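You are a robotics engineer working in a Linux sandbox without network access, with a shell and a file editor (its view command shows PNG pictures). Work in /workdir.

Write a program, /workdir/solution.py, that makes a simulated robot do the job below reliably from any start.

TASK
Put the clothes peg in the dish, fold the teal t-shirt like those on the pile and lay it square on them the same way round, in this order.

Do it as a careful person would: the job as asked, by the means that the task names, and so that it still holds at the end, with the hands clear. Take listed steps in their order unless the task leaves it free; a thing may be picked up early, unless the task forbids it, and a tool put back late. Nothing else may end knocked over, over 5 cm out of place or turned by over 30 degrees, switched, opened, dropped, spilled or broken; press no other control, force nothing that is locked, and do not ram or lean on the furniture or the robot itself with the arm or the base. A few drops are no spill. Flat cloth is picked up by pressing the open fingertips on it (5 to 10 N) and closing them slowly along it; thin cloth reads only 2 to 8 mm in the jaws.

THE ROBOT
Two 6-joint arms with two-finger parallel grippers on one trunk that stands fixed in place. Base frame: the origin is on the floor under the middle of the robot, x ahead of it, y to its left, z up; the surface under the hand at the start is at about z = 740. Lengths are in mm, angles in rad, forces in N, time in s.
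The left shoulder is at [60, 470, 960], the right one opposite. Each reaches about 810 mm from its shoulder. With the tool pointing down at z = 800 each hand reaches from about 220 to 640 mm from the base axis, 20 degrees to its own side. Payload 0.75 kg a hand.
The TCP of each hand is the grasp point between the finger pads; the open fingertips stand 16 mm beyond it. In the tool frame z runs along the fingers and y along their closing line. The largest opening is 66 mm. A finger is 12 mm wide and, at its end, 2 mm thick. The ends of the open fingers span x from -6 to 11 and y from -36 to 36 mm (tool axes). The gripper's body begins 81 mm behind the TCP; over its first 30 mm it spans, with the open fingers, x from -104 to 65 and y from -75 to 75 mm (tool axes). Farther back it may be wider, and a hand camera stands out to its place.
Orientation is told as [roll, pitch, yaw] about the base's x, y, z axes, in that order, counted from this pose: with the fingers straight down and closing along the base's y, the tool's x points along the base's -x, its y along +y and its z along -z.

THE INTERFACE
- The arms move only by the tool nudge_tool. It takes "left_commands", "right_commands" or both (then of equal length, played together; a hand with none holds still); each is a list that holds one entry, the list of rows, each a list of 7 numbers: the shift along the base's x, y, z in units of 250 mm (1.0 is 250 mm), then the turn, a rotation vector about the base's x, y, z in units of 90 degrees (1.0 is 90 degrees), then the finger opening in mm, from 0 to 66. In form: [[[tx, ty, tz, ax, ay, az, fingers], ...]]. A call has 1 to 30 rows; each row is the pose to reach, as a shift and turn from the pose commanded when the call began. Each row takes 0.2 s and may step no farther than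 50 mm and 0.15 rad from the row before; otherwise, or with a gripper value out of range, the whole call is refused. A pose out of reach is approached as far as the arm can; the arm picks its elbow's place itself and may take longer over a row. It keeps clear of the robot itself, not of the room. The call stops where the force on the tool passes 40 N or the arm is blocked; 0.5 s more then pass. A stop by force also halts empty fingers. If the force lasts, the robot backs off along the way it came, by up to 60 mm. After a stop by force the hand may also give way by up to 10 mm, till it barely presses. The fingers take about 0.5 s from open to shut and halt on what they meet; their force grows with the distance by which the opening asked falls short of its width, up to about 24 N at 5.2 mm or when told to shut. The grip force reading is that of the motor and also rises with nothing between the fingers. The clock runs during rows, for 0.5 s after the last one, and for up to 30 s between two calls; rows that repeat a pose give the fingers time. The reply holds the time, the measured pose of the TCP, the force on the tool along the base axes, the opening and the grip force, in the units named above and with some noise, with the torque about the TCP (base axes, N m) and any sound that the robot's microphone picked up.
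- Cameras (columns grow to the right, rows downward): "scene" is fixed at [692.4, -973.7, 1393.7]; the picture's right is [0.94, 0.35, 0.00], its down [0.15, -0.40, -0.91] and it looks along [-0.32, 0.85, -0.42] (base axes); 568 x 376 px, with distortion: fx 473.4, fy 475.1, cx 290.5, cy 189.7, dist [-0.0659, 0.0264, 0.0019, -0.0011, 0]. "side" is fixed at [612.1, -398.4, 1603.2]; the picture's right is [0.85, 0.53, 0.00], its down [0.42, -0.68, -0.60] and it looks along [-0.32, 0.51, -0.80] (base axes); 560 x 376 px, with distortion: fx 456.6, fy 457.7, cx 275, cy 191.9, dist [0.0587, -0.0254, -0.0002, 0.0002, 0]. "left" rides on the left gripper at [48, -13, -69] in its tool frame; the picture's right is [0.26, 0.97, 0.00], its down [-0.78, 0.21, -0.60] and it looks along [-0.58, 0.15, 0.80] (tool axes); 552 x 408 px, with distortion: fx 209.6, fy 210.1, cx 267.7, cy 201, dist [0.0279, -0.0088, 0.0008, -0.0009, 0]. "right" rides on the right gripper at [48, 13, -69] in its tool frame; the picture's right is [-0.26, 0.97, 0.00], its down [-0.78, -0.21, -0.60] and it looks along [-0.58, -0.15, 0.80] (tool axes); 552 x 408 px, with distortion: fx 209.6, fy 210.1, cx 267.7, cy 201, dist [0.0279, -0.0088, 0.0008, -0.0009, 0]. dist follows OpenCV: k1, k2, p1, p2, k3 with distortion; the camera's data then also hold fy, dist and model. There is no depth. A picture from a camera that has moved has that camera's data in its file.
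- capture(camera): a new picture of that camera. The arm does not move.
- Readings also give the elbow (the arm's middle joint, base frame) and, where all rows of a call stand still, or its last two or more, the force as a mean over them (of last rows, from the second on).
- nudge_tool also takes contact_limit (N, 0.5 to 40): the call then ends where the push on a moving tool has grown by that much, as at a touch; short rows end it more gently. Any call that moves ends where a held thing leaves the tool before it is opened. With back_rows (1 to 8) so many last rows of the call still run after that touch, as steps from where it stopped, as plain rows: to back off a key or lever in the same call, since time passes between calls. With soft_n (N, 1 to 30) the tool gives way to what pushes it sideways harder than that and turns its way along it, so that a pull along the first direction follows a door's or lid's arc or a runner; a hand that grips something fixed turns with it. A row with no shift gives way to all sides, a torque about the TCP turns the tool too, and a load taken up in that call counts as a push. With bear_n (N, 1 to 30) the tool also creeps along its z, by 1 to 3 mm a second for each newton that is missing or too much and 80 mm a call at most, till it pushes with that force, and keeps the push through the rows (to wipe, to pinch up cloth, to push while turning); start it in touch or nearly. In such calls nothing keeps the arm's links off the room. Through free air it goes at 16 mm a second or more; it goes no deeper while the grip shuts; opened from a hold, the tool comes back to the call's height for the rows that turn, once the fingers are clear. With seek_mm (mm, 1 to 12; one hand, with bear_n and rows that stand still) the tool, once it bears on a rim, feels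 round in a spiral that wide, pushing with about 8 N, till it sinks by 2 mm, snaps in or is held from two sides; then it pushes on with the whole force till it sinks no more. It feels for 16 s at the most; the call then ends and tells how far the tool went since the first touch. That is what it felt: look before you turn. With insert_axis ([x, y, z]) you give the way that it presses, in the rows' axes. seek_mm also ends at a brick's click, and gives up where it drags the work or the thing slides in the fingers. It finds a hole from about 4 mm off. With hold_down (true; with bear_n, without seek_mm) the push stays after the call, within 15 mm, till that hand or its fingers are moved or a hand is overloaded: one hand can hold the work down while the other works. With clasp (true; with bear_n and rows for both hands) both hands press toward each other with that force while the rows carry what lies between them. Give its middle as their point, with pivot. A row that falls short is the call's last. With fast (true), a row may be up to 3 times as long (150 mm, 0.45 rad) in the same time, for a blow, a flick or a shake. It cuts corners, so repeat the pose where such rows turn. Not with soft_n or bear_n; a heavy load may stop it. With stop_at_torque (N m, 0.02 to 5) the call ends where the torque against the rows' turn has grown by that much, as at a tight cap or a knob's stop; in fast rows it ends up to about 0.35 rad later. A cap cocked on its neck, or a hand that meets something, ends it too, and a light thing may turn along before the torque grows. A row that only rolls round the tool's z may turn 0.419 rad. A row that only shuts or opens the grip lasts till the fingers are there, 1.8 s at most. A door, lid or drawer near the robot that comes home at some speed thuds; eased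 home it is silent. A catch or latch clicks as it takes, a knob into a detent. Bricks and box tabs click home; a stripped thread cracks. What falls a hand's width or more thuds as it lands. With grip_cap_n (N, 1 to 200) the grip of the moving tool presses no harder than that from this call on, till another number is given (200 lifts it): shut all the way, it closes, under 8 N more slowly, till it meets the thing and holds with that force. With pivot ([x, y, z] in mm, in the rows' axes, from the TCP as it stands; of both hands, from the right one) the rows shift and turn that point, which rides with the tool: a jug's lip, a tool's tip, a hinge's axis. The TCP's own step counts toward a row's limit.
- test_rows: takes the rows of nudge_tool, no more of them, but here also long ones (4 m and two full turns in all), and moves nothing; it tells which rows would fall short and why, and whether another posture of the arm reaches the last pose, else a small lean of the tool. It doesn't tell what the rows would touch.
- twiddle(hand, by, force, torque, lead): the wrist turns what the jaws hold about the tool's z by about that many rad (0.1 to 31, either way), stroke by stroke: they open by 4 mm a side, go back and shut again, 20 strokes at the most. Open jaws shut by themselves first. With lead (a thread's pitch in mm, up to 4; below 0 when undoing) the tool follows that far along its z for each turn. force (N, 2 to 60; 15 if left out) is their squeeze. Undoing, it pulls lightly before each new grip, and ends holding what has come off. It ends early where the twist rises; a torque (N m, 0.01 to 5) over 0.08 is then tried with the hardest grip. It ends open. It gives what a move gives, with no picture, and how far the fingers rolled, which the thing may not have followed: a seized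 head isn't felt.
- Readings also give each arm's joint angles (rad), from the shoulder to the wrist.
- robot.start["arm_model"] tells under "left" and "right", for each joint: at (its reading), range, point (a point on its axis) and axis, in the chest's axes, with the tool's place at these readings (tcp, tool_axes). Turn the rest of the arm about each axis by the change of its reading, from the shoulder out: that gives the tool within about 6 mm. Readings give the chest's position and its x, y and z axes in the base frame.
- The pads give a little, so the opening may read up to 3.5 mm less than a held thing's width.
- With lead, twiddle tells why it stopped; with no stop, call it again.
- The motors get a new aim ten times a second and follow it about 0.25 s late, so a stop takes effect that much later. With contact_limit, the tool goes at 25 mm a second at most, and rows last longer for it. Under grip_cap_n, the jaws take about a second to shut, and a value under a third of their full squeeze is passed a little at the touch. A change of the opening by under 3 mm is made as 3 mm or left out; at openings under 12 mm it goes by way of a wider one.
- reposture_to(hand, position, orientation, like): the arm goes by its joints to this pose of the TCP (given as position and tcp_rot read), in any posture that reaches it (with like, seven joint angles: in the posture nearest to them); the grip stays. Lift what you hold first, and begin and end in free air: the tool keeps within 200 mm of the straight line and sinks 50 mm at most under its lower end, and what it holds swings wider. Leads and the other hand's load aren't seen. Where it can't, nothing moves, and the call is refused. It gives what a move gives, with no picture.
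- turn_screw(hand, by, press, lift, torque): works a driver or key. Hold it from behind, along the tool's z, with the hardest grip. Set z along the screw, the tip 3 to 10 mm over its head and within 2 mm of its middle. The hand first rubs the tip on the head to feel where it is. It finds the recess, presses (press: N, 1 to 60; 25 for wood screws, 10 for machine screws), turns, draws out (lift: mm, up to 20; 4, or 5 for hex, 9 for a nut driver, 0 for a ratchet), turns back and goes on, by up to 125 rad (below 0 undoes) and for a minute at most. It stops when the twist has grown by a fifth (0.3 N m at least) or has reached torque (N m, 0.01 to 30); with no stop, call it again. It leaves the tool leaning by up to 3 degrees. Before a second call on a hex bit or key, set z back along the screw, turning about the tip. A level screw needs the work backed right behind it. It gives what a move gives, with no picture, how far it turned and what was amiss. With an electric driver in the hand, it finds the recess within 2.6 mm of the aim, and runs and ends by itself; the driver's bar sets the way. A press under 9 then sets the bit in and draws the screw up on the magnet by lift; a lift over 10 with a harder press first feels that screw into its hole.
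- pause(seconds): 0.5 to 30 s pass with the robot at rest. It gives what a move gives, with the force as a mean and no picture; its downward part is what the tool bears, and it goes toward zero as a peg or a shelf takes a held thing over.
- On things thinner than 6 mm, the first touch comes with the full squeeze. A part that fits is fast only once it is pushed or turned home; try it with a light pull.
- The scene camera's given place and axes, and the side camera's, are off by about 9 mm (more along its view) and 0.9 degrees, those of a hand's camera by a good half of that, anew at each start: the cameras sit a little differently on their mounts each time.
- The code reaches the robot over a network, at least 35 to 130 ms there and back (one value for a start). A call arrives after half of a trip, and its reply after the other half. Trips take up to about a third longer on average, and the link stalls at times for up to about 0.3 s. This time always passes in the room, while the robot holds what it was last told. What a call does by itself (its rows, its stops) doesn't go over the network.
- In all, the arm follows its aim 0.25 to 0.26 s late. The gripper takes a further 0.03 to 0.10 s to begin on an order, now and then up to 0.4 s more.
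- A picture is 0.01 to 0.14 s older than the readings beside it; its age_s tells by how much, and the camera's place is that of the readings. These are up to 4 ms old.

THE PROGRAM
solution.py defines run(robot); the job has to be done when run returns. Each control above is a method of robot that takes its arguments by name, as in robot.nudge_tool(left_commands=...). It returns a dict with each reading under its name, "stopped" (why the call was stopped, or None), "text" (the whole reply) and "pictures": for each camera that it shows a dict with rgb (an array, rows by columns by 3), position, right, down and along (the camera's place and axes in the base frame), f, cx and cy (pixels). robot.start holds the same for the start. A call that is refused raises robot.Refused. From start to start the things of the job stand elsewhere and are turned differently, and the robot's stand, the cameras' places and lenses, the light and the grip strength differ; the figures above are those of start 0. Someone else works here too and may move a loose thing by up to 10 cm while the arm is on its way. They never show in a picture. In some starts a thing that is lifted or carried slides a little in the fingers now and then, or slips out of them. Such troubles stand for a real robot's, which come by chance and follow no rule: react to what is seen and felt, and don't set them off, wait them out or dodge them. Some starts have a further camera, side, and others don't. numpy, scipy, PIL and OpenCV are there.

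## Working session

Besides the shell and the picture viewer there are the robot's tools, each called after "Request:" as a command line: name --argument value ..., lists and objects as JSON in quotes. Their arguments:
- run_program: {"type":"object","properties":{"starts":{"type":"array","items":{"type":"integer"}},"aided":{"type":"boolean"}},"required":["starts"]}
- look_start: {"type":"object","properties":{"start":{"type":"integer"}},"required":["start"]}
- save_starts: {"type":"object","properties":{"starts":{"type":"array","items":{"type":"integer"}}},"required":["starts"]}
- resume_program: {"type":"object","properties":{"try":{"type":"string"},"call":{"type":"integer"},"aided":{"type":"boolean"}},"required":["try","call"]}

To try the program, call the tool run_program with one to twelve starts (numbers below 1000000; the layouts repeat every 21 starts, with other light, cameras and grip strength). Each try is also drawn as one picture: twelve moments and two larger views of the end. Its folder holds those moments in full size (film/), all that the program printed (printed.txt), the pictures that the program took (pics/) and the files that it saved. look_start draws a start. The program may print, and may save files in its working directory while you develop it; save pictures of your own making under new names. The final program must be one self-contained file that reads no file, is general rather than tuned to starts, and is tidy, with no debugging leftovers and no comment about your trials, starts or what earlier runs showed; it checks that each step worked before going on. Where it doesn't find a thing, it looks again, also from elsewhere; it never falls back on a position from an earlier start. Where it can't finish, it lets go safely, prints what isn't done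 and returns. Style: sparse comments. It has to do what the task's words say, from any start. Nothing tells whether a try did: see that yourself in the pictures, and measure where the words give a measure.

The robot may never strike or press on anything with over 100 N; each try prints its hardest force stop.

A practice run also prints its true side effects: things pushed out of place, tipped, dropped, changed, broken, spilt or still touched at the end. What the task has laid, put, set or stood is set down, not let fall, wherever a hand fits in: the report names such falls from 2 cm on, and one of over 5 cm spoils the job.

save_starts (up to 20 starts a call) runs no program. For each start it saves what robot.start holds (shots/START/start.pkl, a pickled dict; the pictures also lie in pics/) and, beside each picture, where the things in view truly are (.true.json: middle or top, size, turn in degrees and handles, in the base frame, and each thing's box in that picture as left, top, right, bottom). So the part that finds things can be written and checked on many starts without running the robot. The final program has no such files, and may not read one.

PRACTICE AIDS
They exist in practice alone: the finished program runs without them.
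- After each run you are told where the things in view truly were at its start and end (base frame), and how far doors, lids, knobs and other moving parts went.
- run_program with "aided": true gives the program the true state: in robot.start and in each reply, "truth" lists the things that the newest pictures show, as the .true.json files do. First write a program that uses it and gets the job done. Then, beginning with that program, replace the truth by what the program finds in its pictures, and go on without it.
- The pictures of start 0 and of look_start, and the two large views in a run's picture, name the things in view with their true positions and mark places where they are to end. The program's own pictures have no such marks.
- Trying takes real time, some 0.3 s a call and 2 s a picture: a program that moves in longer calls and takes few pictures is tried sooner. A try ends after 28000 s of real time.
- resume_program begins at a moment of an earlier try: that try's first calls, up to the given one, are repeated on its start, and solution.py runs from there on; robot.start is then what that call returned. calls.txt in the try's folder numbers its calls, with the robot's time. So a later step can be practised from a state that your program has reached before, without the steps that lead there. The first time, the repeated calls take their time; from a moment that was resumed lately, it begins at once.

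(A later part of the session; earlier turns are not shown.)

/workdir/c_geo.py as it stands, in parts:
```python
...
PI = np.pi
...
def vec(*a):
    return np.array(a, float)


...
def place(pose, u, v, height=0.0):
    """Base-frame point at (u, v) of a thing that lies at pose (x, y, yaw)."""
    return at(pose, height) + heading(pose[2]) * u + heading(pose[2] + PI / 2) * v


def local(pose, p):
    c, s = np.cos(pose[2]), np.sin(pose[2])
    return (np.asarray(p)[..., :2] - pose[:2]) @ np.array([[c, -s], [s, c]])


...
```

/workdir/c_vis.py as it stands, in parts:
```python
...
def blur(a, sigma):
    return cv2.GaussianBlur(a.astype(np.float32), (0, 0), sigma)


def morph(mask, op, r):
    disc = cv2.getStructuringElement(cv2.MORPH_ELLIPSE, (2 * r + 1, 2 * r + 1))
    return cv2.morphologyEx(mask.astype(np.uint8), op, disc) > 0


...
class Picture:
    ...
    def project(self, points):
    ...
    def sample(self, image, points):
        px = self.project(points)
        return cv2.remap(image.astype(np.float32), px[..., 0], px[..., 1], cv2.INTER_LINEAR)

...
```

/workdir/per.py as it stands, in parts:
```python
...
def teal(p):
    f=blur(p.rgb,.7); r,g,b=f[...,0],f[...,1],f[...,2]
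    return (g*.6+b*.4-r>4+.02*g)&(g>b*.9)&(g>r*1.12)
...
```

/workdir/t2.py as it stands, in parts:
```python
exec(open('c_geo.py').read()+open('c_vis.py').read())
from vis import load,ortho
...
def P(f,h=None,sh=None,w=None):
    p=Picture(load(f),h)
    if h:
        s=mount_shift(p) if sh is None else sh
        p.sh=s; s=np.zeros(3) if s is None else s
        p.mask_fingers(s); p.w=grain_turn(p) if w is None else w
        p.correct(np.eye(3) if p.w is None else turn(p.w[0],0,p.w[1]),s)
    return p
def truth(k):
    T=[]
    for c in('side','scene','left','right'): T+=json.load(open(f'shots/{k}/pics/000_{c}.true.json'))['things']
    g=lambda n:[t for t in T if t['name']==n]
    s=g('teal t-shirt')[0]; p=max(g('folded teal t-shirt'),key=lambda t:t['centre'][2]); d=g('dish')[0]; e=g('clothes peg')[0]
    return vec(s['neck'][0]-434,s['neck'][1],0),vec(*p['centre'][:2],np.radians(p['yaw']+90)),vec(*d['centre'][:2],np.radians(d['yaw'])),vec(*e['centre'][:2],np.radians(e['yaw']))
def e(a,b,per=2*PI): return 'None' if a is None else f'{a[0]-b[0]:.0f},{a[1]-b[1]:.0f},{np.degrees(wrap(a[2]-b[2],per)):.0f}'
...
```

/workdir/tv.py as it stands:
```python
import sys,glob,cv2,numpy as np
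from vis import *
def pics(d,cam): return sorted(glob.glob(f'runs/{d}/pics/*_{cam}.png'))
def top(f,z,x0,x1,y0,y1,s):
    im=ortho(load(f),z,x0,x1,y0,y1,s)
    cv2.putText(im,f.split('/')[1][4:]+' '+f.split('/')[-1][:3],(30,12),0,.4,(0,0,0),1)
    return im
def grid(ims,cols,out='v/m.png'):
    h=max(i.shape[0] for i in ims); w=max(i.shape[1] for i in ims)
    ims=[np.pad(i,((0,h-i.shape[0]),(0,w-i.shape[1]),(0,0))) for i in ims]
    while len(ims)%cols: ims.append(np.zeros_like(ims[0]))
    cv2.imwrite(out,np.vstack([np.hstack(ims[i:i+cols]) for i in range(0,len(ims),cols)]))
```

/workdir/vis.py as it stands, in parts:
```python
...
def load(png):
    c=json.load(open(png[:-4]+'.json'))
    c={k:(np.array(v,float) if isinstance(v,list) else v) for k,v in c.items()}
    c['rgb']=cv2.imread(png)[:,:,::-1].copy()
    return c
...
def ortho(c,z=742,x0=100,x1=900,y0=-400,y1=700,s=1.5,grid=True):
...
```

```bash
cd /workdir && cat runs/007_start0/notes.txt | cut -c1-220 && python3 -c "
from tv import *
ims=[]
for s in (0,88,57,131):
    ps=pics(f'007_start{s}','side')
    for f in ps[2:6]:
        ims.append(cv2.imread(f)[40:330,170:500])
grid(ims,4)
"
```

```text
[1] hover t=2.2 r=2 |l 634,187,756 lag=3,-5,5 F=-10,6,2 gap=31.9 |r 272,-34,768 lag=0,4,-7 F=0,1,2 gap=32.3
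[2] settle t=3.1 r=3 |l 638,182,761 lag=2,-5,6 F=-12,7,2 gap=31.9 |r 271,-35,757 lag=2,9,-3 F=-2,-6,2 gap=32.3
[5] press t=4.5 r=9 |l 640,180,742 lag=0,-3,-3 F=-10,7,7 gap=31.9 |r 272,-31,743 lag=-0,5,-11 F=-4,-7,13 gap=32.3
[6] close t=7.7 r=42 |l 641,177,742 lag=-0,0,-3 F=2,-0,6 gap=3.4 |r 273,-27,743 lag=-1,0,-12 F=-2,-6,10 gap=3.4
[7] drag t=9.3 r=71 |l 611,182,742 lag=-1,-7,10 F=10,-6,-1 gap=3.4 |r 330,-129,752 lag=2,3,3 F=4,6,-5 gap=3.4
[8] release t=11.1 r=88 |r 328,-131,819 lag=5,5,6 F=1,0,-4 gap=30.4
   pile [361.0, 442.0, 771.0] 6.0
   pile [361.0, 448.0, 750.0] 3.0
   shirt own [[207, 124, 742], [314, -170, 744], [650, -149, 741], [519, 310, 743]] neck [665.0, 117.0, 742.0] top 759.0 open 0.98
[10] hover t=13.1 r=105 |r 262,57,761 lag=-1,7,0 F=-3,-9,2 gap=30.4
[11] settle t=13.9 r=111 |r 263,64,761 lag=-3,7,1 F=-3,-11,1 gap=30.4
[13] press t=15.3 r=124 |r 262,69,743 lag=-2,3,-8 F=1,-1,5 gap=30.4
[14] press t=16.1 r=131 |r 262,69,742 lag=-3,2,-14 F=-2,-5,11 gap=30.8
[15] close t=18.7 r=173 |r 263,73,742 lag=-4,-2,-14 F=3,6,11 gap=3.4
[16] up t=21.8 r=246 |l 608,129,1097 lag=-3,4,23 F=8,-6,3 gap=3.0 |r 248,62,1100 lag=-4,-2,17 F=2,1,-4 gap=3.0
[17] down t=24.8 r=291 |l 638,-31,915 lag=1,-2,8 F=-4,4,0 gap=3.0 |r 278,-108,919 lag=-0,2,1 F=5,7,-1 gap=2.7
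[18] back t=27.9 r=338 |l 598,155,755 lag=2,-0,2 F=-8,4,2 gap=3.0 |r 242,75,755 lag=-2,7,-1 F=-4,-13,2 gap=2.7
[19] release t=29.7 r=355 |l 595,158,802 lag=5,-4,25 F=3,-2,-3 gap=30.0 |r 239,73,808 lag=0,9,16 F=1,1,-3 gap=29.6
[20]  t=32.1 r=358 |l 503,200,939 lag=-3,-0,11 F=11,-7,-0 gap=65.7 |r 349,-301,954 lag=1,1,-4 F=4,3,1 gap=32.7
[21] view t=34.7 r=361 |l 438,4,994 lag=-0,-1,16 F=-2,2,-2 gap=65.7
   shirt own [[208, 40, 742], [237, -24, 742], [550, 109, 741], [564, -1, 746]] neck [642.0, 82.0, 742.0] top 767.0 open 0.52
   shirt own [[208, 40, 742], [237, -24, 742], [550, 109, 741], [564, -1, 746]] neck [642.0, 82.0, 742.0] top 767.0 open 0.52
M [437.39528601  25.61360315 740.        ] 0.22212780624792955 neck v 9.92545913649734
[24] to pile t=38.6 r=368 |l 359,561,787 lag=2,1,-7 F=1,-0,2 gap=65.7
[25] settle t=39.4 r=370 |l 359,561,778 lag=4,2,-4 F=-2,-1,2 gap=65.7
   pile [361.0, 442.0, 771.0] 6.0
   pile [361.0, 448.0, 750.0] 3.0
   shirt own [[208, 40, 742], [237, -24, 742], [550, 109, 741], [564, -1, 746]] neck [642.0, 82.0, 742.0] top 767.0 open 0.52
[27] push t=43.1 r=378 |l 332,339,751 lag=2,-5,-6 F=-4,4,4 gap=65.7
[28] off t=44.6 r=380 |l 325,364,867 lag=5,0,3 F=-0,1,-4 gap=65.7
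[29] view t=46.6 r=382 |l 329,112,1009 lag=1,-1,1 F=-4,6,-3 gap=65.7
   pile [321.0, 217.0, 771.0] -3.0
   pile [323.0, 233.0, 750.0] -5.0
   shirt own [[208, 40, 742], [237, -24, 742], [550, 109, 741], [564, -1, 746]] neck [642.0, 82.0, 742.0] top 767.0 open 0.52
   pile [321.0, 217.0, 771.0] -3.0
   pile [323.0, 233.0, 750.0] -5.0
   shirt own [[208, 40, 742], [237, -24, 742], [550, 109, 741], [564, -1, 746]] neck [642.0, 82.0, 742.0] top 767.0 open 0.52
[32] hover t=49.6 r=387 |l 419,101,767 lag=1,1,-2 F=2,-1,3 gap=33.8 |r 453,-53,769 lag=1,3,-4 F=-0,0,2 gap=32.7
[33] settle t=50.5 r=390 |l 419,101,765 lag=3,1,-2 F=-1,-0,3 gap=33.8 |r 452,-54,762 lag=3,7,-1 F=-8,-6,1 gap=32.7
[36] press t=52.5 r=408 |l 422,99,748 lag=-1,3,-12 F=-4,4,15 gap=34.2 |r 453,-54,746 lag=3,6,-9 F=-10,-11,12 gap=32.3
[37] close t=54.5 r=425 |l 422,97,749 lag=0,0,0 F=-1,0,3 gap=14.8 |r 457,-52,746 lag=0,0,0 F=-4,-3,2 gap=12.9 stopped in row 3 (left hand): the held thing left the tool; the commanded pose is now the measured one
[38] up t=58.3 r=450 |l 465,284,1042 lag=-6,4,3 F=8,-1,1 gap=3.4 |r 456,136,1040 lag=-5,-4,5 F=-4,-6,0 gap=0.0
[39] settle t=59.1 r=455 |l 458,286,1035 lag=-5,5,2 F=8,-2,2 gap=3.4 |r 455,133,1020 lag=-9,-5,20 F=10,14,2 gap=0.0
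   pile [321.0, 217.0, 771.0] -2.0
   pile [324.0, 234.0, 750.0] -4.0
   shirt own [[451, 318, 825], [360, 204, 789], [492, 192, 741], [474, 230, 866]] neck [467.0, 261.0, 816.0] top 1038.0 open 0.15
[42] lay t=63.1 r=483 |l 224,300,818 lag=-5,1,-10 F=2,0,3 gap=3.4 |r 215,141,795 lag=-4,3,13 F=2,12,-3 gap=0.0
[43] settle t=63.9 r=490 |l 219,301,807 lag=-5,1,-10 F=2,-0,3 gap=3.4 |r 211,142,800 lag=-4,6,18 F=0,2,-4 gap=0.0
[44] release t=65.7 r=501 |l 214,300,870 lag=0,1,-4 F=1,0,-4 gap=30.4 |r 213,144,870 lag=-6,3,19 F=0,0,-4 gap=30.0
[45]  t=68.3 r=504 |l 329,347,954 lag=1,3,-4 F=-5,2,-2 gap=66.1 |r 338,-298,958 lag=-8,-2,-8 F=4,3,0 gap=66.1
[46] view t=69.8 r=505 |l 324,191,1041 lag=-3,1,-1 F=-4,5,-2 gap=66.1
   pile [321.0, 217.0, 771.0] -2.0
   pile [324.0, 234.0, 750.0] -4.0
   shirt own [[393, 333, 755], [340, 208, 783], [489, 210, 741], [378, 247, 809]] neck [428.0, 283.0, 779.0] top 827.0 open 0.27
   pile [321.0, 217.0, 771.0] -2.0
   pile [324.0, 234.0, 750.0] -4.0
   shirt own [[393, 333, 755], [340, 208, 783], [489, 210, 741], [378, 247, 809]] neck [428.0, 283.0, 779.0] top 827.0 open 0.27
[50] to pile t=72.3 r=509 |l 325,87,787 lag=-4,0,-7 F=1,-1,2 gap=66.1
[51] settle t=73.1 r=510 |l 322,88,779 lag=-5,-1,-5 F=0,-0,2 gap=66.1
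[52] push t=76.7 r=533 |l 355,337,748 lag=2,4,-4 F=4,-4,-5 gap=66.1
[53] off t=78.2 r=540 |l 360,311,878 lag=1,0,2 F=-0,-0,-4 gap=66.1
[54] view t=79.6 r=541 |l 364,385,1038 lag=-3,2,2 F=1,-0,-3 gap=66.1
   pile [348.0, 428.0, 771.0] -1.0
   pile [349.0, 427.0, 750.0] -2.0
   shirt own [[424, 547, 755], [367, 423, 783], [509, 422, 742], [404, 468, 808]] neck [454.0, 503.0, 773.0] top 824.0 open 0.26
   pile [348.0, 428.0, 771.0] -1.0
   pile [349.0, 427.0, 750.0] -2.0
   shirt own [[424, 547, 755], [367, 423, 783], [509, 422, 742], [404, 468, 808]] neck [454.0, 503.0, 773.0] top 824.0 open 0.26
```

View /workdir/v/m.png

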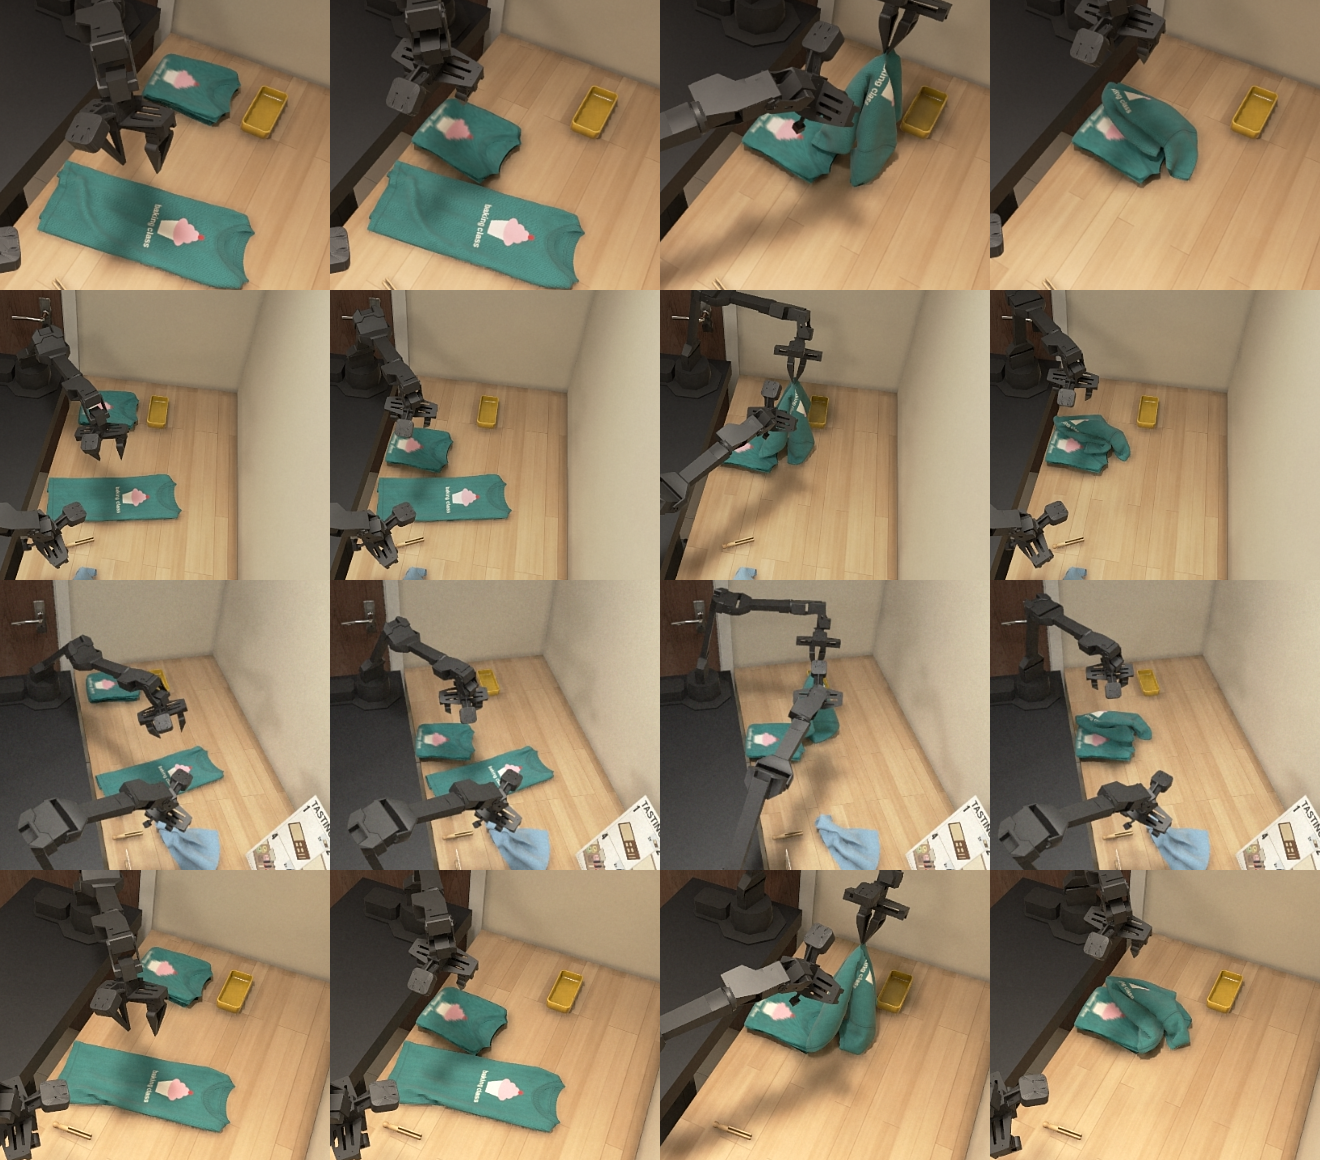

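```bash
cd /workdir && cat solution.py && head -30 runs/008_start0/notes.txt | cut -c1-160 && cat > t3.py <<'E'
from t2 import *
ims=[]
for k in range(20):
    S,Pl,Ds,g=truth(k)
    c=load(f'shots/{k}/pics/000_right.png')
    ims.append(ortho(c,754,int(g[0]-80),int(g[0]+80),int(g[1]-80),int(g[1]+80),1,False))
for k in range(20):
    S,Pl,Ds,g=truth(k)
    c=load(f'shots/{k}/pics/000_left.png')
    ims.append(ortho(c,742,int(S[0]+140),int(S[0]+460),int(S[1]-160),int(S[1]+160),2,False))
grid(ims,8)
E
python3 t3.py
```

```text
import sys,re; sys.path.insert(0,'/workdir')
from lib import *
import per
def run(robot):
    var=variant(); rng=np.random.default_rng(var)
    A=Arms(robot); z=TABLE
    sh=A.thing('teal t-shirt'); x0=sh['own_corners'][0][0]; y0=sh['neck'][1]
    err={}
    for h in HANDS:
        w=rotvec(per.level(per.Pic(robot.start['pictures'][h]))); err[h]=w
    note(err)
    spots=[(u,k) for k in (0,1,2) for u in (45,105,165,225)]
    for i,(u,k) in enumerate(spots):
        P={'right':V(x0+u,y0-125+k*45,z),'left':V(x0+u+150,y0+35+k*45,z)}
        w=[22,34,48][(i+var)%3]; step=[3.5,7][rng.integers(2)]; bear=rng.random()<.25
        dep={h:[7,13,21][rng.integers(3)] for h in HANDS}; roll={h:[0,0,.06,-.06][rng.integers(4)] for h in HANDS}
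        R={h:rv([roll[h]-err[h][0],0,0])@tool(0,.0 if slack(h,P[h]-[0,0,25],tool(0))>12 else .35) for h in HANDS}
        hov={h:P[h]+[0,0,25] for h in HANDS}
        A.go({h:[(hov[h],R[h],w)] for h in HANDS},'hover',step=48)
        A.play({h:[(A.ctip(h)-[0,0,(A.tip(h)[2]-z+6)*f],A.cmd[h][1],w) for f in (.5,1)] for h in HANDS},'touch')
        gs=list(np.arange(w-step,2.9,-step))+[0,0,0]
        if bear:
            A.play({h:[(A.ctip(h),A.cmd[h][1],w)]*4 for h in HANDS},'bear',bear_n=7)
            F={h:A.last[h+'_ft_force'][2] for h in HANDS}
            ok=A.play({h:[(A.ctip(h)-[0,0,.7*((j+1)%2)],A.cmd[h][1],g) for j,g in enumerate(gs)] for h in HANDS},'close',bear_n=7)
        else:
            A.play({h:[(A.ctip(h)-[0,0,dep[h]-(A.tip(h)-A.ctip(h))[2]],A.cmd[h][1],w)] for h in HANDS},'press')
            F={h:A.last[h+'_ft_force'][2] for h in HANDS}
            ok=A.play({h:[(A.ctip(h)-[0,0,.7*((j+1)%2)],A.cmd[h][1],g) for j,g in enumerate(gs)] for h in HANDS},'close')
        g0={h:A.last[h+'_finger_gap'] for h in HANDS}; zc={h:A.tip(h)[2] for h in HANDS}
        A.play({h:[(V(*A.ctip(h)[:2],z+d),A.cmd[h][1],0) for d in (15,45)] for h in HANDS},'lift')
        for h in HANDS:
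            with open('stat.txt','a') as f: print(h,i,w,step,int(bear),dep[h],roll[h],F[h],round(zc[h]),int(ok),g0[h],A.last[h+'_finger_gap'],file=f)
        A.play({h:[(V(*A.ctip(h)[:2],z+d),A.cmd[h][1],g) for d,g in ((20,0),(21,30),(22,30),(45,30))] for h in HANDS},'drop')
{'left': array([ 0.02965107, -0.04199684, -0.00479941]), 'right': array([ 0.00404861, -0.03899857, -0.02060102])}
[1] hover t=2.4 r=3 |l 428,133,765 lag=4,-8,-0 F=-5,4,2 gap=22.0 |r 281,-38,772 lag=1,3,-7 F=0,1,2 gap=22.4
[2] touch t=4.0 r=10 |l 433,128,744 lag=-1,-3,-10 F=-6,6,12 gap=22.4 |r 283,-34,742 lag=-1,-1,-16 F=-1,-2,15 gap=22.0
[3] press t=4.9 r=16 |l 435,127,743 lag=-3,-2,-13 F=-6,7,17 gap=22.4 |r 283,-35,743 lag=-1,0,-7 F=2,1,7 gap=21.3
[4] close t=11.9 r=60 |l 437,124,744 lag=-5,1,-14 F=-3,3,13 gap=2.3 |r 283,-36,743 lag=-1,1,-8 F=1,2,7 gap=0.0
[5] lift t=12.9 r=68 |l 427,132,771 lag=5,-7,14 F=2,-1,-3 gap=2.3 |r 279,-44,774 lag=3,9,11 F=1,0,-4 gap=0.0
[6] drop t=14.4 r=75 |l 427,132,768 lag=5,-7,17 F=1,-1,-3 gap=30.0 |r 279,-44,775 lag=3,9,10 F=1,1,-2 gap=30.0
[7] hover t=15.4 r=77 |l 488,129,760 lag=4,-4,5 F=-8,6,1 gap=34.2 |r 338,-41,767 lag=4,6,-2 F=-4,-6,1 gap=33.1
[8] touch t=16.4 r=84 |l 491,126,744 lag=1,-1,-5 F=-6,5,7 gap=33.8 |r 341,-37,743 lag=1,2,-11 F=-5,-7,11 gap=33.4
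[9] press t=17.3 r=96 |l 494,125,744 lag=-2,0,-13 F=-7,7,15 gap=33.8 |r 344,-33,743 lag=-2,-2,-21 F=-5,-8,20 gap=33.4
[10] close t=25.4 r=153 |l 495,120,743 lag=-3,5,-13 F=-5,4,14 gap=3.4 |r 348,-31,743 lag=-6,-4,-21 F=-2,-3,17 gap=4.2
[11] lift t=26.5 r=163 |l 486,128,767 lag=6,-3,18 F=10,-8,-4 gap=3.4 |r 339,-43,775 lag=3,8,10 F=1,2,-4 gap=3.8
[12] drop t=27.9 r=171 |l 485,130,765 lag=7,-5,20 F=2,-1,-4 gap=30.4 |r 339,-43,774 lag=3,8,11 F=2,2,-4 gap=30.0
[13] hover t=29.1 r=176 |l 545,128,747 lag=7,-3,18 F=8,-7,-4 gap=48.3 |r 396,-40,765 lag=6,5,-0 F=-6,-8,2 gap=47.9
[14] touch t=30.1 r=181 |l 548,125,748 lag=4,-0,4 F=1,0,2 gap=48.3 |r 399,-37,743 lag=3,2,-9 F=-4,-5,8 gap=47.9
[15] press t=31.0 r=188 |l 554,121,744 lag=-2,4,-17 F=-7,4,16 gap=48.6 |r 400,-36,742 lag=2,1,-13 F=-6,-7,12 gap=47.9
[16] close t=39.3 r=254 |l 560,122,742 lag=-8,3,-16 F=-1,1,12 gap=5.3 |r 403,-32,743 lag=-1,-3,-14 F=1,1,12 gap=4.6
[17] lift t=40.3 r=263 |l 545,128,765 lag=7,-3,20 F=3,-4,-4 gap=4.6 |r 396,-41,772 lag=6,6,13 F=1,2,-4 gap=4.6
[18] drop t=41.7 r=271 |l 546,127,768 lag=6,-2,17 F=8,-6,-4 gap=29.6 |r 395,-44,770 lag=7,9,15 F=0,0,-4 gap=29.6
[19] hover t=43.0 r=278 |l 605,127,759 lag=7,-2,6 F=-11,8,2 gap=21.7 |r 461,-39,766 lag=1,4,-1 F=4,2,1 gap=21.7
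[20] touch t=44.1 r=284 |l 609,125,743 lag=3,0,-4 F=-10,7,7 gap=21.7 |r 462,-37,743 lag=-0,2,-10 F=2,1,7 gap=21.7
[21] bear t=45.5 r=292 |l 612,123,743 lag=-0,2,-4 F=-11,7,9 gap=21.7 |r 463,-36,743 lag=-1,1,-10 F=-4,-6,10 gap=21.7
[22] close t=52.4 r=347 |l 614,121,743 lag=-2,4,-4 F=-11,7,9 gap=6.8 |r 464,-34,743 lag=-2,-1,-11 F=-2,-2,10 gap=2.7
[23] lift t=53.9 r=360 |l 606,126,760 lag=6,-1,25 F=5,-6,-2 gap=4.6 |r 457,-42,768 lag=5,7,17 F=2,4,-4 gap=2.7
[24] drop t=55.3 r=369 |l 606,128,759 lag=6,-3,26 F=11,-8,-4 gap=30.4 |r 456,-44,765 lag=6,9,20 F=0,0,-3 gap=29.6
[25] hover t=57.0 r=380 |l 432,176,752 lag=0,-6,13 F=7,-5,-4 gap=33.4 |r 278,5,754 lag=4,5,11 F=2,4,-4 gap=32.7
[26] touch t=58.0 r=384 |l 435,172,746 lag=-3,-2,1 F=-1,-0,3 gap=33.4 |r 280,9,749 lag=2,1,-3 F=-0,0,3 gap=32.7
[27] bear t=59.4 r=395 |l 436,171,745 lag=-4,-1,2 F=-4,4,12 gap=33.4 |r 281,10,743 lag=1,-0,2 F=-1,-3,12 gap=33.1
[28] close t=62.4 r=428 |l 436,170,744 lag=-4,0,3 F=-3,2,9 gap=3.8 |r 282,12,743 lag=0,-2,2 F=-2,-4,10 gap=3.0
[29] lift t=63.5 r=451 |l 429,175,761 lag=3,-5,24 F=-1,1,-5 gap=3.8 |r 278,5,760 lag=4,5,25 F=1,3,-4 gap=3.0
```

View /workdir/v/m.png

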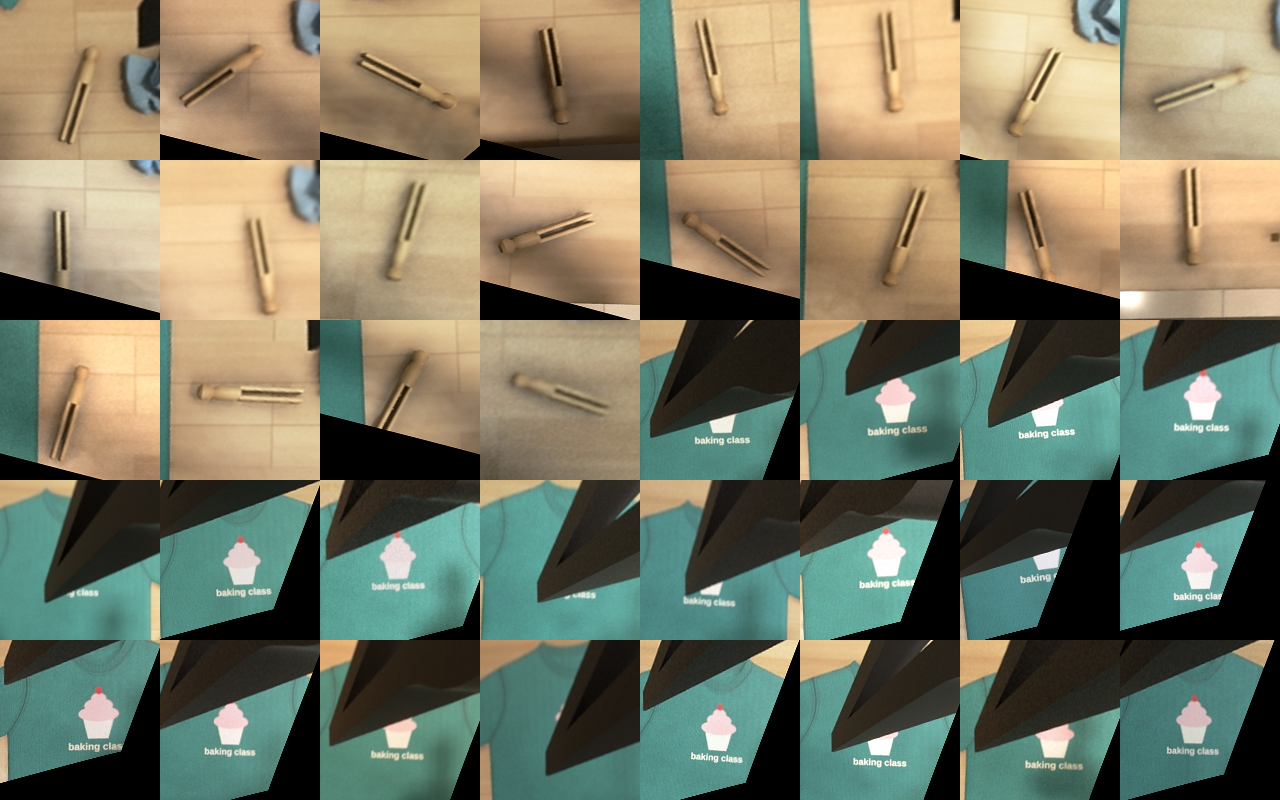

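```bash
cd /workdir && cat > c_vis2.py <<'E'


def patch(pose, us, vs, height):
    """Grid of base-frame points over a thing, rows along u and columns along v."""
    return place(pose, us[:, None, None], vs[None, :, None], height)


def find_peg(pic, near, radius, floor=0.0):
    """Pose of the peg, headed toward its knob: a short dark slot between two wooden legs."""
    span = np.arange(-radius - 80, radius + 80.0)
    points = patch((*near[:2], 0), span, span, floor + 12)
    sharp = np.linalg.norm(points - pic.eye, axis=-1) < 560
    light = pic.sample(np.log(pic.rgb[..., 0] + 12.0), points)
    wood = pic.sample(pic.warm & pic.free, points) * sharp
    centre, size = (len(span) / 2, len(span) / 2), light.shape

    def shifted(a, du, dv):
        return np.roll(a, (-du, -dv), (0, 1))

    def slots(angle):
        M = cv2.getRotationMatrix2D(centre, -np.degrees(angle), 1)
        grey, warm = (cv2.warpAffine(a, M, size) for a in (light, wood))
        line, legs = cv2.blur(grey, (3, 15)), cv2.blur(warm, (3, 45))
        depth = np.minimum(shifted(line, 0, 5), shifted(line, 0, -5)) - line
        inner = [shifted(depth, d, 0) for d in (-18, 0, 18)]
        score = 0.5 * (np.min(inner, 0) + np.mean(inner, 0))
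        score -= np.clip(np.maximum(shifted(depth, 45, 0), shifted(depth, -45, 0)), 0, 9)
        score *= (np.minimum(shifted(legs, 0, 5), shifted(legs, 0, -5)) > 0.8) & inside
        i, j = np.unravel_index(score.argmax(), size)
        return score[i, j], angle, i, j, grey, warm

    inside = np.hypot(span[:, None], span) < radius
    best = max(map(slots, np.arange(0, PI, PI / 24)), key=lambda s: s[0])
    score, angle, i, j, grey, warm = max(map(slots, best[1] + np.arange(-3, 4) * 0.025), key=lambda s: s[0])
    pic.score = score  # dev
    if score < 0.09:
        return None
    relief = np.abs(cv2.Sobel(blur(grey, 1), -1, 1, 0)) * morph(warm > 0.5, cv2.MORPH_ERODE, 2)
    knob = 1 if relief[i + 35:i + 70, j - 10:j + 11].sum() > relief[i - 70:i - 35, j - 10:j + 11].sum() else -1
    return vec(*place((*near[:2], angle), span[i] + 22 * knob, span[j])[:2], angle + (knob < 0) * PI)


class Emblem:
    """The print on a shirt, remembered from one picture to find the shirt's pose in others."""

    def __init__(self, pic, pose, us, height):
        self.us, self.vs, self.height = np.arange(*us, 2.0), np.arange(-66, 67, 2.0), height
        self.ink, self.seen = self.read(pic, pose, self.us, self.vs)

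    def read(self, pic, pose, us, vs):
        r, g, _ = np.moveaxis(blur(pic.rgb, 0.7), -1, 0)
        plain = np.median((r / (g + 8))[pic.teal]) if pic.teal.any() else 0.4
        ink = np.clip((r / (g + 8) - plain) / (1 - plain) * 1.4 - 0.2, 0, 1)
        points = patch(pose, us, vs, self.height)
        seen = pic.sample(pic.free & (g > 0.2 * pic.light), points)
        return blur(pic.sample(ink, points) * seen, 1.2), seen

    def locate(self, pic, guess, focus, margin=20):
        us, vs = (a[0] + 2.0 * np.arange(-margin, len(a) + margin) for a in (self.us, self.vs))
        u, v = local(guess, focus)
        weight = np.float32(self.seen / (1 + ((self.us[:, None] - u) ** 2 + (self.vs - v) ** 2) / 70 ** 2))
        best = (0.55, None)
        for yaw in np.arange(-0.15, 0.151, 0.015):
            pose = vec(*place((*focus[:2], guess[2] + yaw), -u, -v)[:2], guess[2] + yaw)
            ink, seen = self.read(pic, pose, us, vs)
            both, theirs, mine = (cv2.matchTemplate(a, b * weight, cv2.TM_CCORR) for a, b in
                                  ((ink, self.ink), (ink * ink, np.float32(1)), (seen, self.ink ** 2)))
            score = both / np.sqrt(np.abs(theirs * mine) + 1)
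            i, j = np.unravel_index(score.argmax(), score.shape)
            if score[i, j] > best[0]:
                best = (score[i, j], vec(*place(pose, 2 * (i - margin), 2 * (j - margin))[:2], pose[2]))
        pic.score = best[0]  # dev
        return best[1]


def edge_of(pic, pose, u, side, height=4.0):
    """How far from a thing's centre line the cloth ends at u on that side, or None."""
    vs = np.arange(62, 170.0)
    points = patch(pose, u + np.arange(-24, 25, 4.0), side * vs, height)
    bare = (pic.sample(pic.warm & pic.free, points) > 0.5) & (pic.sample(pic.teal, points) < 0.5)
    found = [vs[row.argmax()] - 1 for row in bare if row.any()]
    return np.median(found) if len(found) > 3 else None
E
sed -i 's/        warm = (r > 1.02 \* g) \& (r > 1.12 \* b)/        self.warm = warm = (r > 1.02 * g) \& (r > 1.12 * b)/' c_vis.py
sed -i "s/open('c_vis.py').read())/open('c_vis.py').read()+open('c_vis2.py').read())/" t2.py
cat > t3.py <<'E'
from t2 import *
for k in range(20):
    S,Pl,Ds,g=truth(k); t0=time.time()
    p=P(f'shots/{k}/pics/000_right.png','right'); t1=time.time()
    q=find_peg(p,vec(380,-150),260); s=p.score; t2=time.time()
    l=P(f'shots/{k}/pics/000_left.png','left')
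    q2=find_peg(l,vec(480,400),260)
    q3=find_peg(p,vec(600,-250),150)
    print(k,e(q,g),round(s,2),'| false',round(l.score,2),round(p.score,2),'|',g.round(1)[:2],Pl.round(2),round(t1-t0,1),round(t2-t1,1))
E
python3 t3.py
```

```text
0 -8,-5,-180 0.76 | false 0.08 0.03 | [ 393. -178.] [3.61e+02 4.42e+02 1.00e-01] 0.7 1.0
1 8,4,-179 0.78 | false 0.1 0.03 | [ 304. -147.] [3.09e+02 4.42e+02 7.00e-02] 0.9 0.8
2 -7,-12,179 0.9 | false 0.08 0.02 | [ 289. -187.] [3.54e+02 5.48e+02 5.00e-02] 0.4 0.9
3 -3,4,178 1.11 | false 0.07 0.03 | [ 244. -123.] [ 3.09e+02  5.28e+02 -5.00e-02] 0.4 0.7
4 -0,0,-180 0.7 | false 0.04 0.02 | [ 334. -112.] [3.63e+02 4.33e+02 7.00e-02] 0.6 0.7
5 7,-4,178 0.5 | false 0.48 0.02 | [ 334. -154.] [ 3.57e+02  4.35e+02 -2.00e-02] 0.4 0.9
6 -13,-3,-180 0.86 | false 0.11 0.02 | [ 315. -189.] [360. 428.   0.] 0.6 0.9
7 4,-7,179 0.51 | false 0.05 0.01 | [ 335. -157.] [3.65e+02 4.45e+02 7.00e-02] 0.4 0.9
8 -24,-5,-179 0.98 | false 0.05 0.03 | [ 282. -152.] [ 3.57e+02  4.53e+02 -5.00e-02] 0.2 0.9
9 -29,-11,-178 0.37 | false 0.42 0.02 | [ 328. -193.] [3.50e+02 4.47e+02 3.00e-02] 0.5 0.7
10 17,1,177 0.47 | false 0.27 0.01 | [ 293. -223.] [3.48e+02 4.86e+02 2.00e-02] 0.6 0.8
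11 4,13,180 0.75 | false 0.18 0.03 | [ 277. -212.] [3.66e+02 4.54e+02 3.00e-02] 0.6 0.8
12 -10,-1,-180 0.63 | false 0.1 0.02 | [ 272. -132.] [3.09e+02 4.24e+02 2.00e-02] 0.3 0.8
13 7,-3,179 0.8 | false 0.12 0.03 | [ 286. -173.] [ 3.10e+02  4.18e+02 -5.00e-02] 1.1 0.7
14 -7,-5,179 0.9 | false 0.07 0.02 | [ 283. -108.] [ 3.54e+02  4.76e+02 -2.00e-02] 0.4 0.8
15 8,4,177 0.76 | false 0.04 0.01 | [ 277. -178.] [3.54e+02 5.58e+02 2.00e-02] 0.4 0.8
16 -3,-5,-179 0.7 | false 0.17 0.03 | [ 314. -108.] [ 3.51e+02  4.54e+02 -2.00e-02] 0.5 0.8
17 11,6,179 0.58 | false 0.09 0.04 | [ 385. -154.] [3.51e+02 4.17e+02 2.00e-02] 0.3 0.7
18 4,-4,-179 0.96 | false 0.09 0.03 | [ 266. -113.] [3.08e+02 4.46e+02 3.00e-02] 0.4 0.7
19 12,6,179 0.4 | false 0.29 0.02 | [ 297. -236.] [361. 459.   0.] 0.2 1.0
```

```bash
cd /workdir && cat > t3.py <<'E'
from t2 import *
ims=[]
for k in (5,9,10,11,16,19):
    l=P(f'shots/{k}/pics/000_left.png','left')
    q=find_peg(l,vec(480,400),260)
    px=l.project(place(q,-22,0,12)).astype(int)
    im=l.rgb[:,:,::-1].copy(); cv2.circle(im,tuple(map(int,px)),25,(0,0,255))
    im=np.pad(im,((60,60),(60,60),(0,0)))[px[1]:px[1]+120,px[0]:px[0]+120]
    ims.append(cv2.resize(im,None,fx=1.5,fy=1.5))
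grid(ims,6)
E
python3 t3.py
```

```text
(no output)
```

View /workdir/v/m.png

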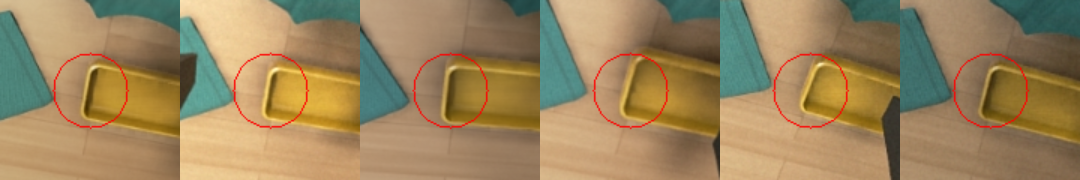

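```bash
cd /workdir && cat > t3.py <<'E'
from t2 import *
for k in range(20):
    S,Pl,Ds,g=truth(k); o=[]
    for c in ('left','scene'):
        l=P(f'shots/{k}/pics/000_{c}.png',None if c=='scene' else c)
        r,gg,b=np.moveaxis(blur(l.rgb,.7),-1,0); q=(b+1)/(r+1)
        d=l.sample(q,patch(Ds,np.arange(-50,50,4.),np.arange(-20,20,4.),20))
        w=q[l.wood&(r>.6*l.light)]
        o+=[np.percentile(w,[10,50]).round(2),np.percentile(d,[30,70]).round(2)]
    l=P(f'shots/{k}/pics/000_right.png','right');r,gg,b=np.moveaxis(blur(l.rgb,.7),-1,0); q=(b+1)/(r+1)
    p=find_peg(l,g,50)
    print(k,*o,np.median(q[l.wood&(r>.6*l.light)]).round(2),np.percentile(l.sample(q,patch(p,np.arange(-45,0,2.),vec(-5,5),12)),[10,50]).round(2))
E
python3 t3.py
```

```text
0 [0.58 0.73] [0.2  0.28] [0.6  0.76] [0.24 0.33] 0.64 [0.62 0.63]
1 [0.57 0.72] [0.27 0.29] [0.54 0.67] [0.21 0.27] 0.64 [0.56 0.59]
2 [0.59 0.73] [0.27 0.8 ] [0.57 0.72] [0.21 0.32] 0.63 [0.59 0.6 ]
3 [0.6  0.76] [0.33 0.34] [0.58 0.72] [0.19 0.31] 0.61 [0.59 0.6 ]
4 [0.59 0.72] [0.65 0.77] [0.63 0.78] [0.27 0.33] 0.65 [0.62 0.63]
5 [0.57 0.72] [0.26 0.28] [0.55 0.68] [0.25 0.29] 0.63 [0.59 0.6 ]
6 [0.56 0.74] [0.29 0.3 ] [0.61 0.74] [0.3  0.37] 0.71 [0.67 0.7 ]
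7 [0.6  0.76] [0.33 0.82] [0.63 0.79] [0.28 0.34] 0.75 [0.68 0.72]
8 [0.62 0.76] [0.29 0.78] [0.61 0.75] [0.34 0.4 ] 0.77 [0.73 0.75]
9 [0.56 0.73] [0.29 0.3 ] [0.6  0.73] [0.29 0.35] 0.69 [0.63 0.64]
10 [0.63 0.81] [0.32 0.34] [0.63 0.79] [0.2  0.37] 0.7 [0.67 0.68]
11 [0.59 0.76] [0.29 0.33] [0.64 0.79] [0.21 0.33] 0.66 [0.59 0.61]
12 [0.55 0.71] [0.31 0.33] [0.55 0.68] [0.21 0.32] 0.62 [0.56 0.57]
13 [0.56 0.71] [0.28 0.3 ] [0.57 0.69] [0.21 0.35] 0.64 [0.57 0.59]
14 [0.5  0.63] [0.25 0.26] [0.56 0.7 ] [0.27 0.29] 0.59 [0.56 0.57]
15 [0.57 0.71] [0.24 0.31] [0.61 0.77] [0.24 0.34] 0.64 [0.62 0.62]
16 [0.59 0.75] [0.3  0.34] [0.58 0.73] [0.3  0.37] 0.62 [0.58 0.59]
17 [0.58 0.73] [0.29 0.8 ] [0.54 0.67] [0.25 0.32] 0.67 [0.66 0.67]
18 [0.54 0.68] [0.19 0.26] [0.58 0.73] [0.33 0.39] 0.66 [0.63 0.64]
19 [0.61 0.77] [0.29 0.3 ] [0.59 0.75] [0.35 0.4 ] 0.72 [0.69 0.7 ]
```

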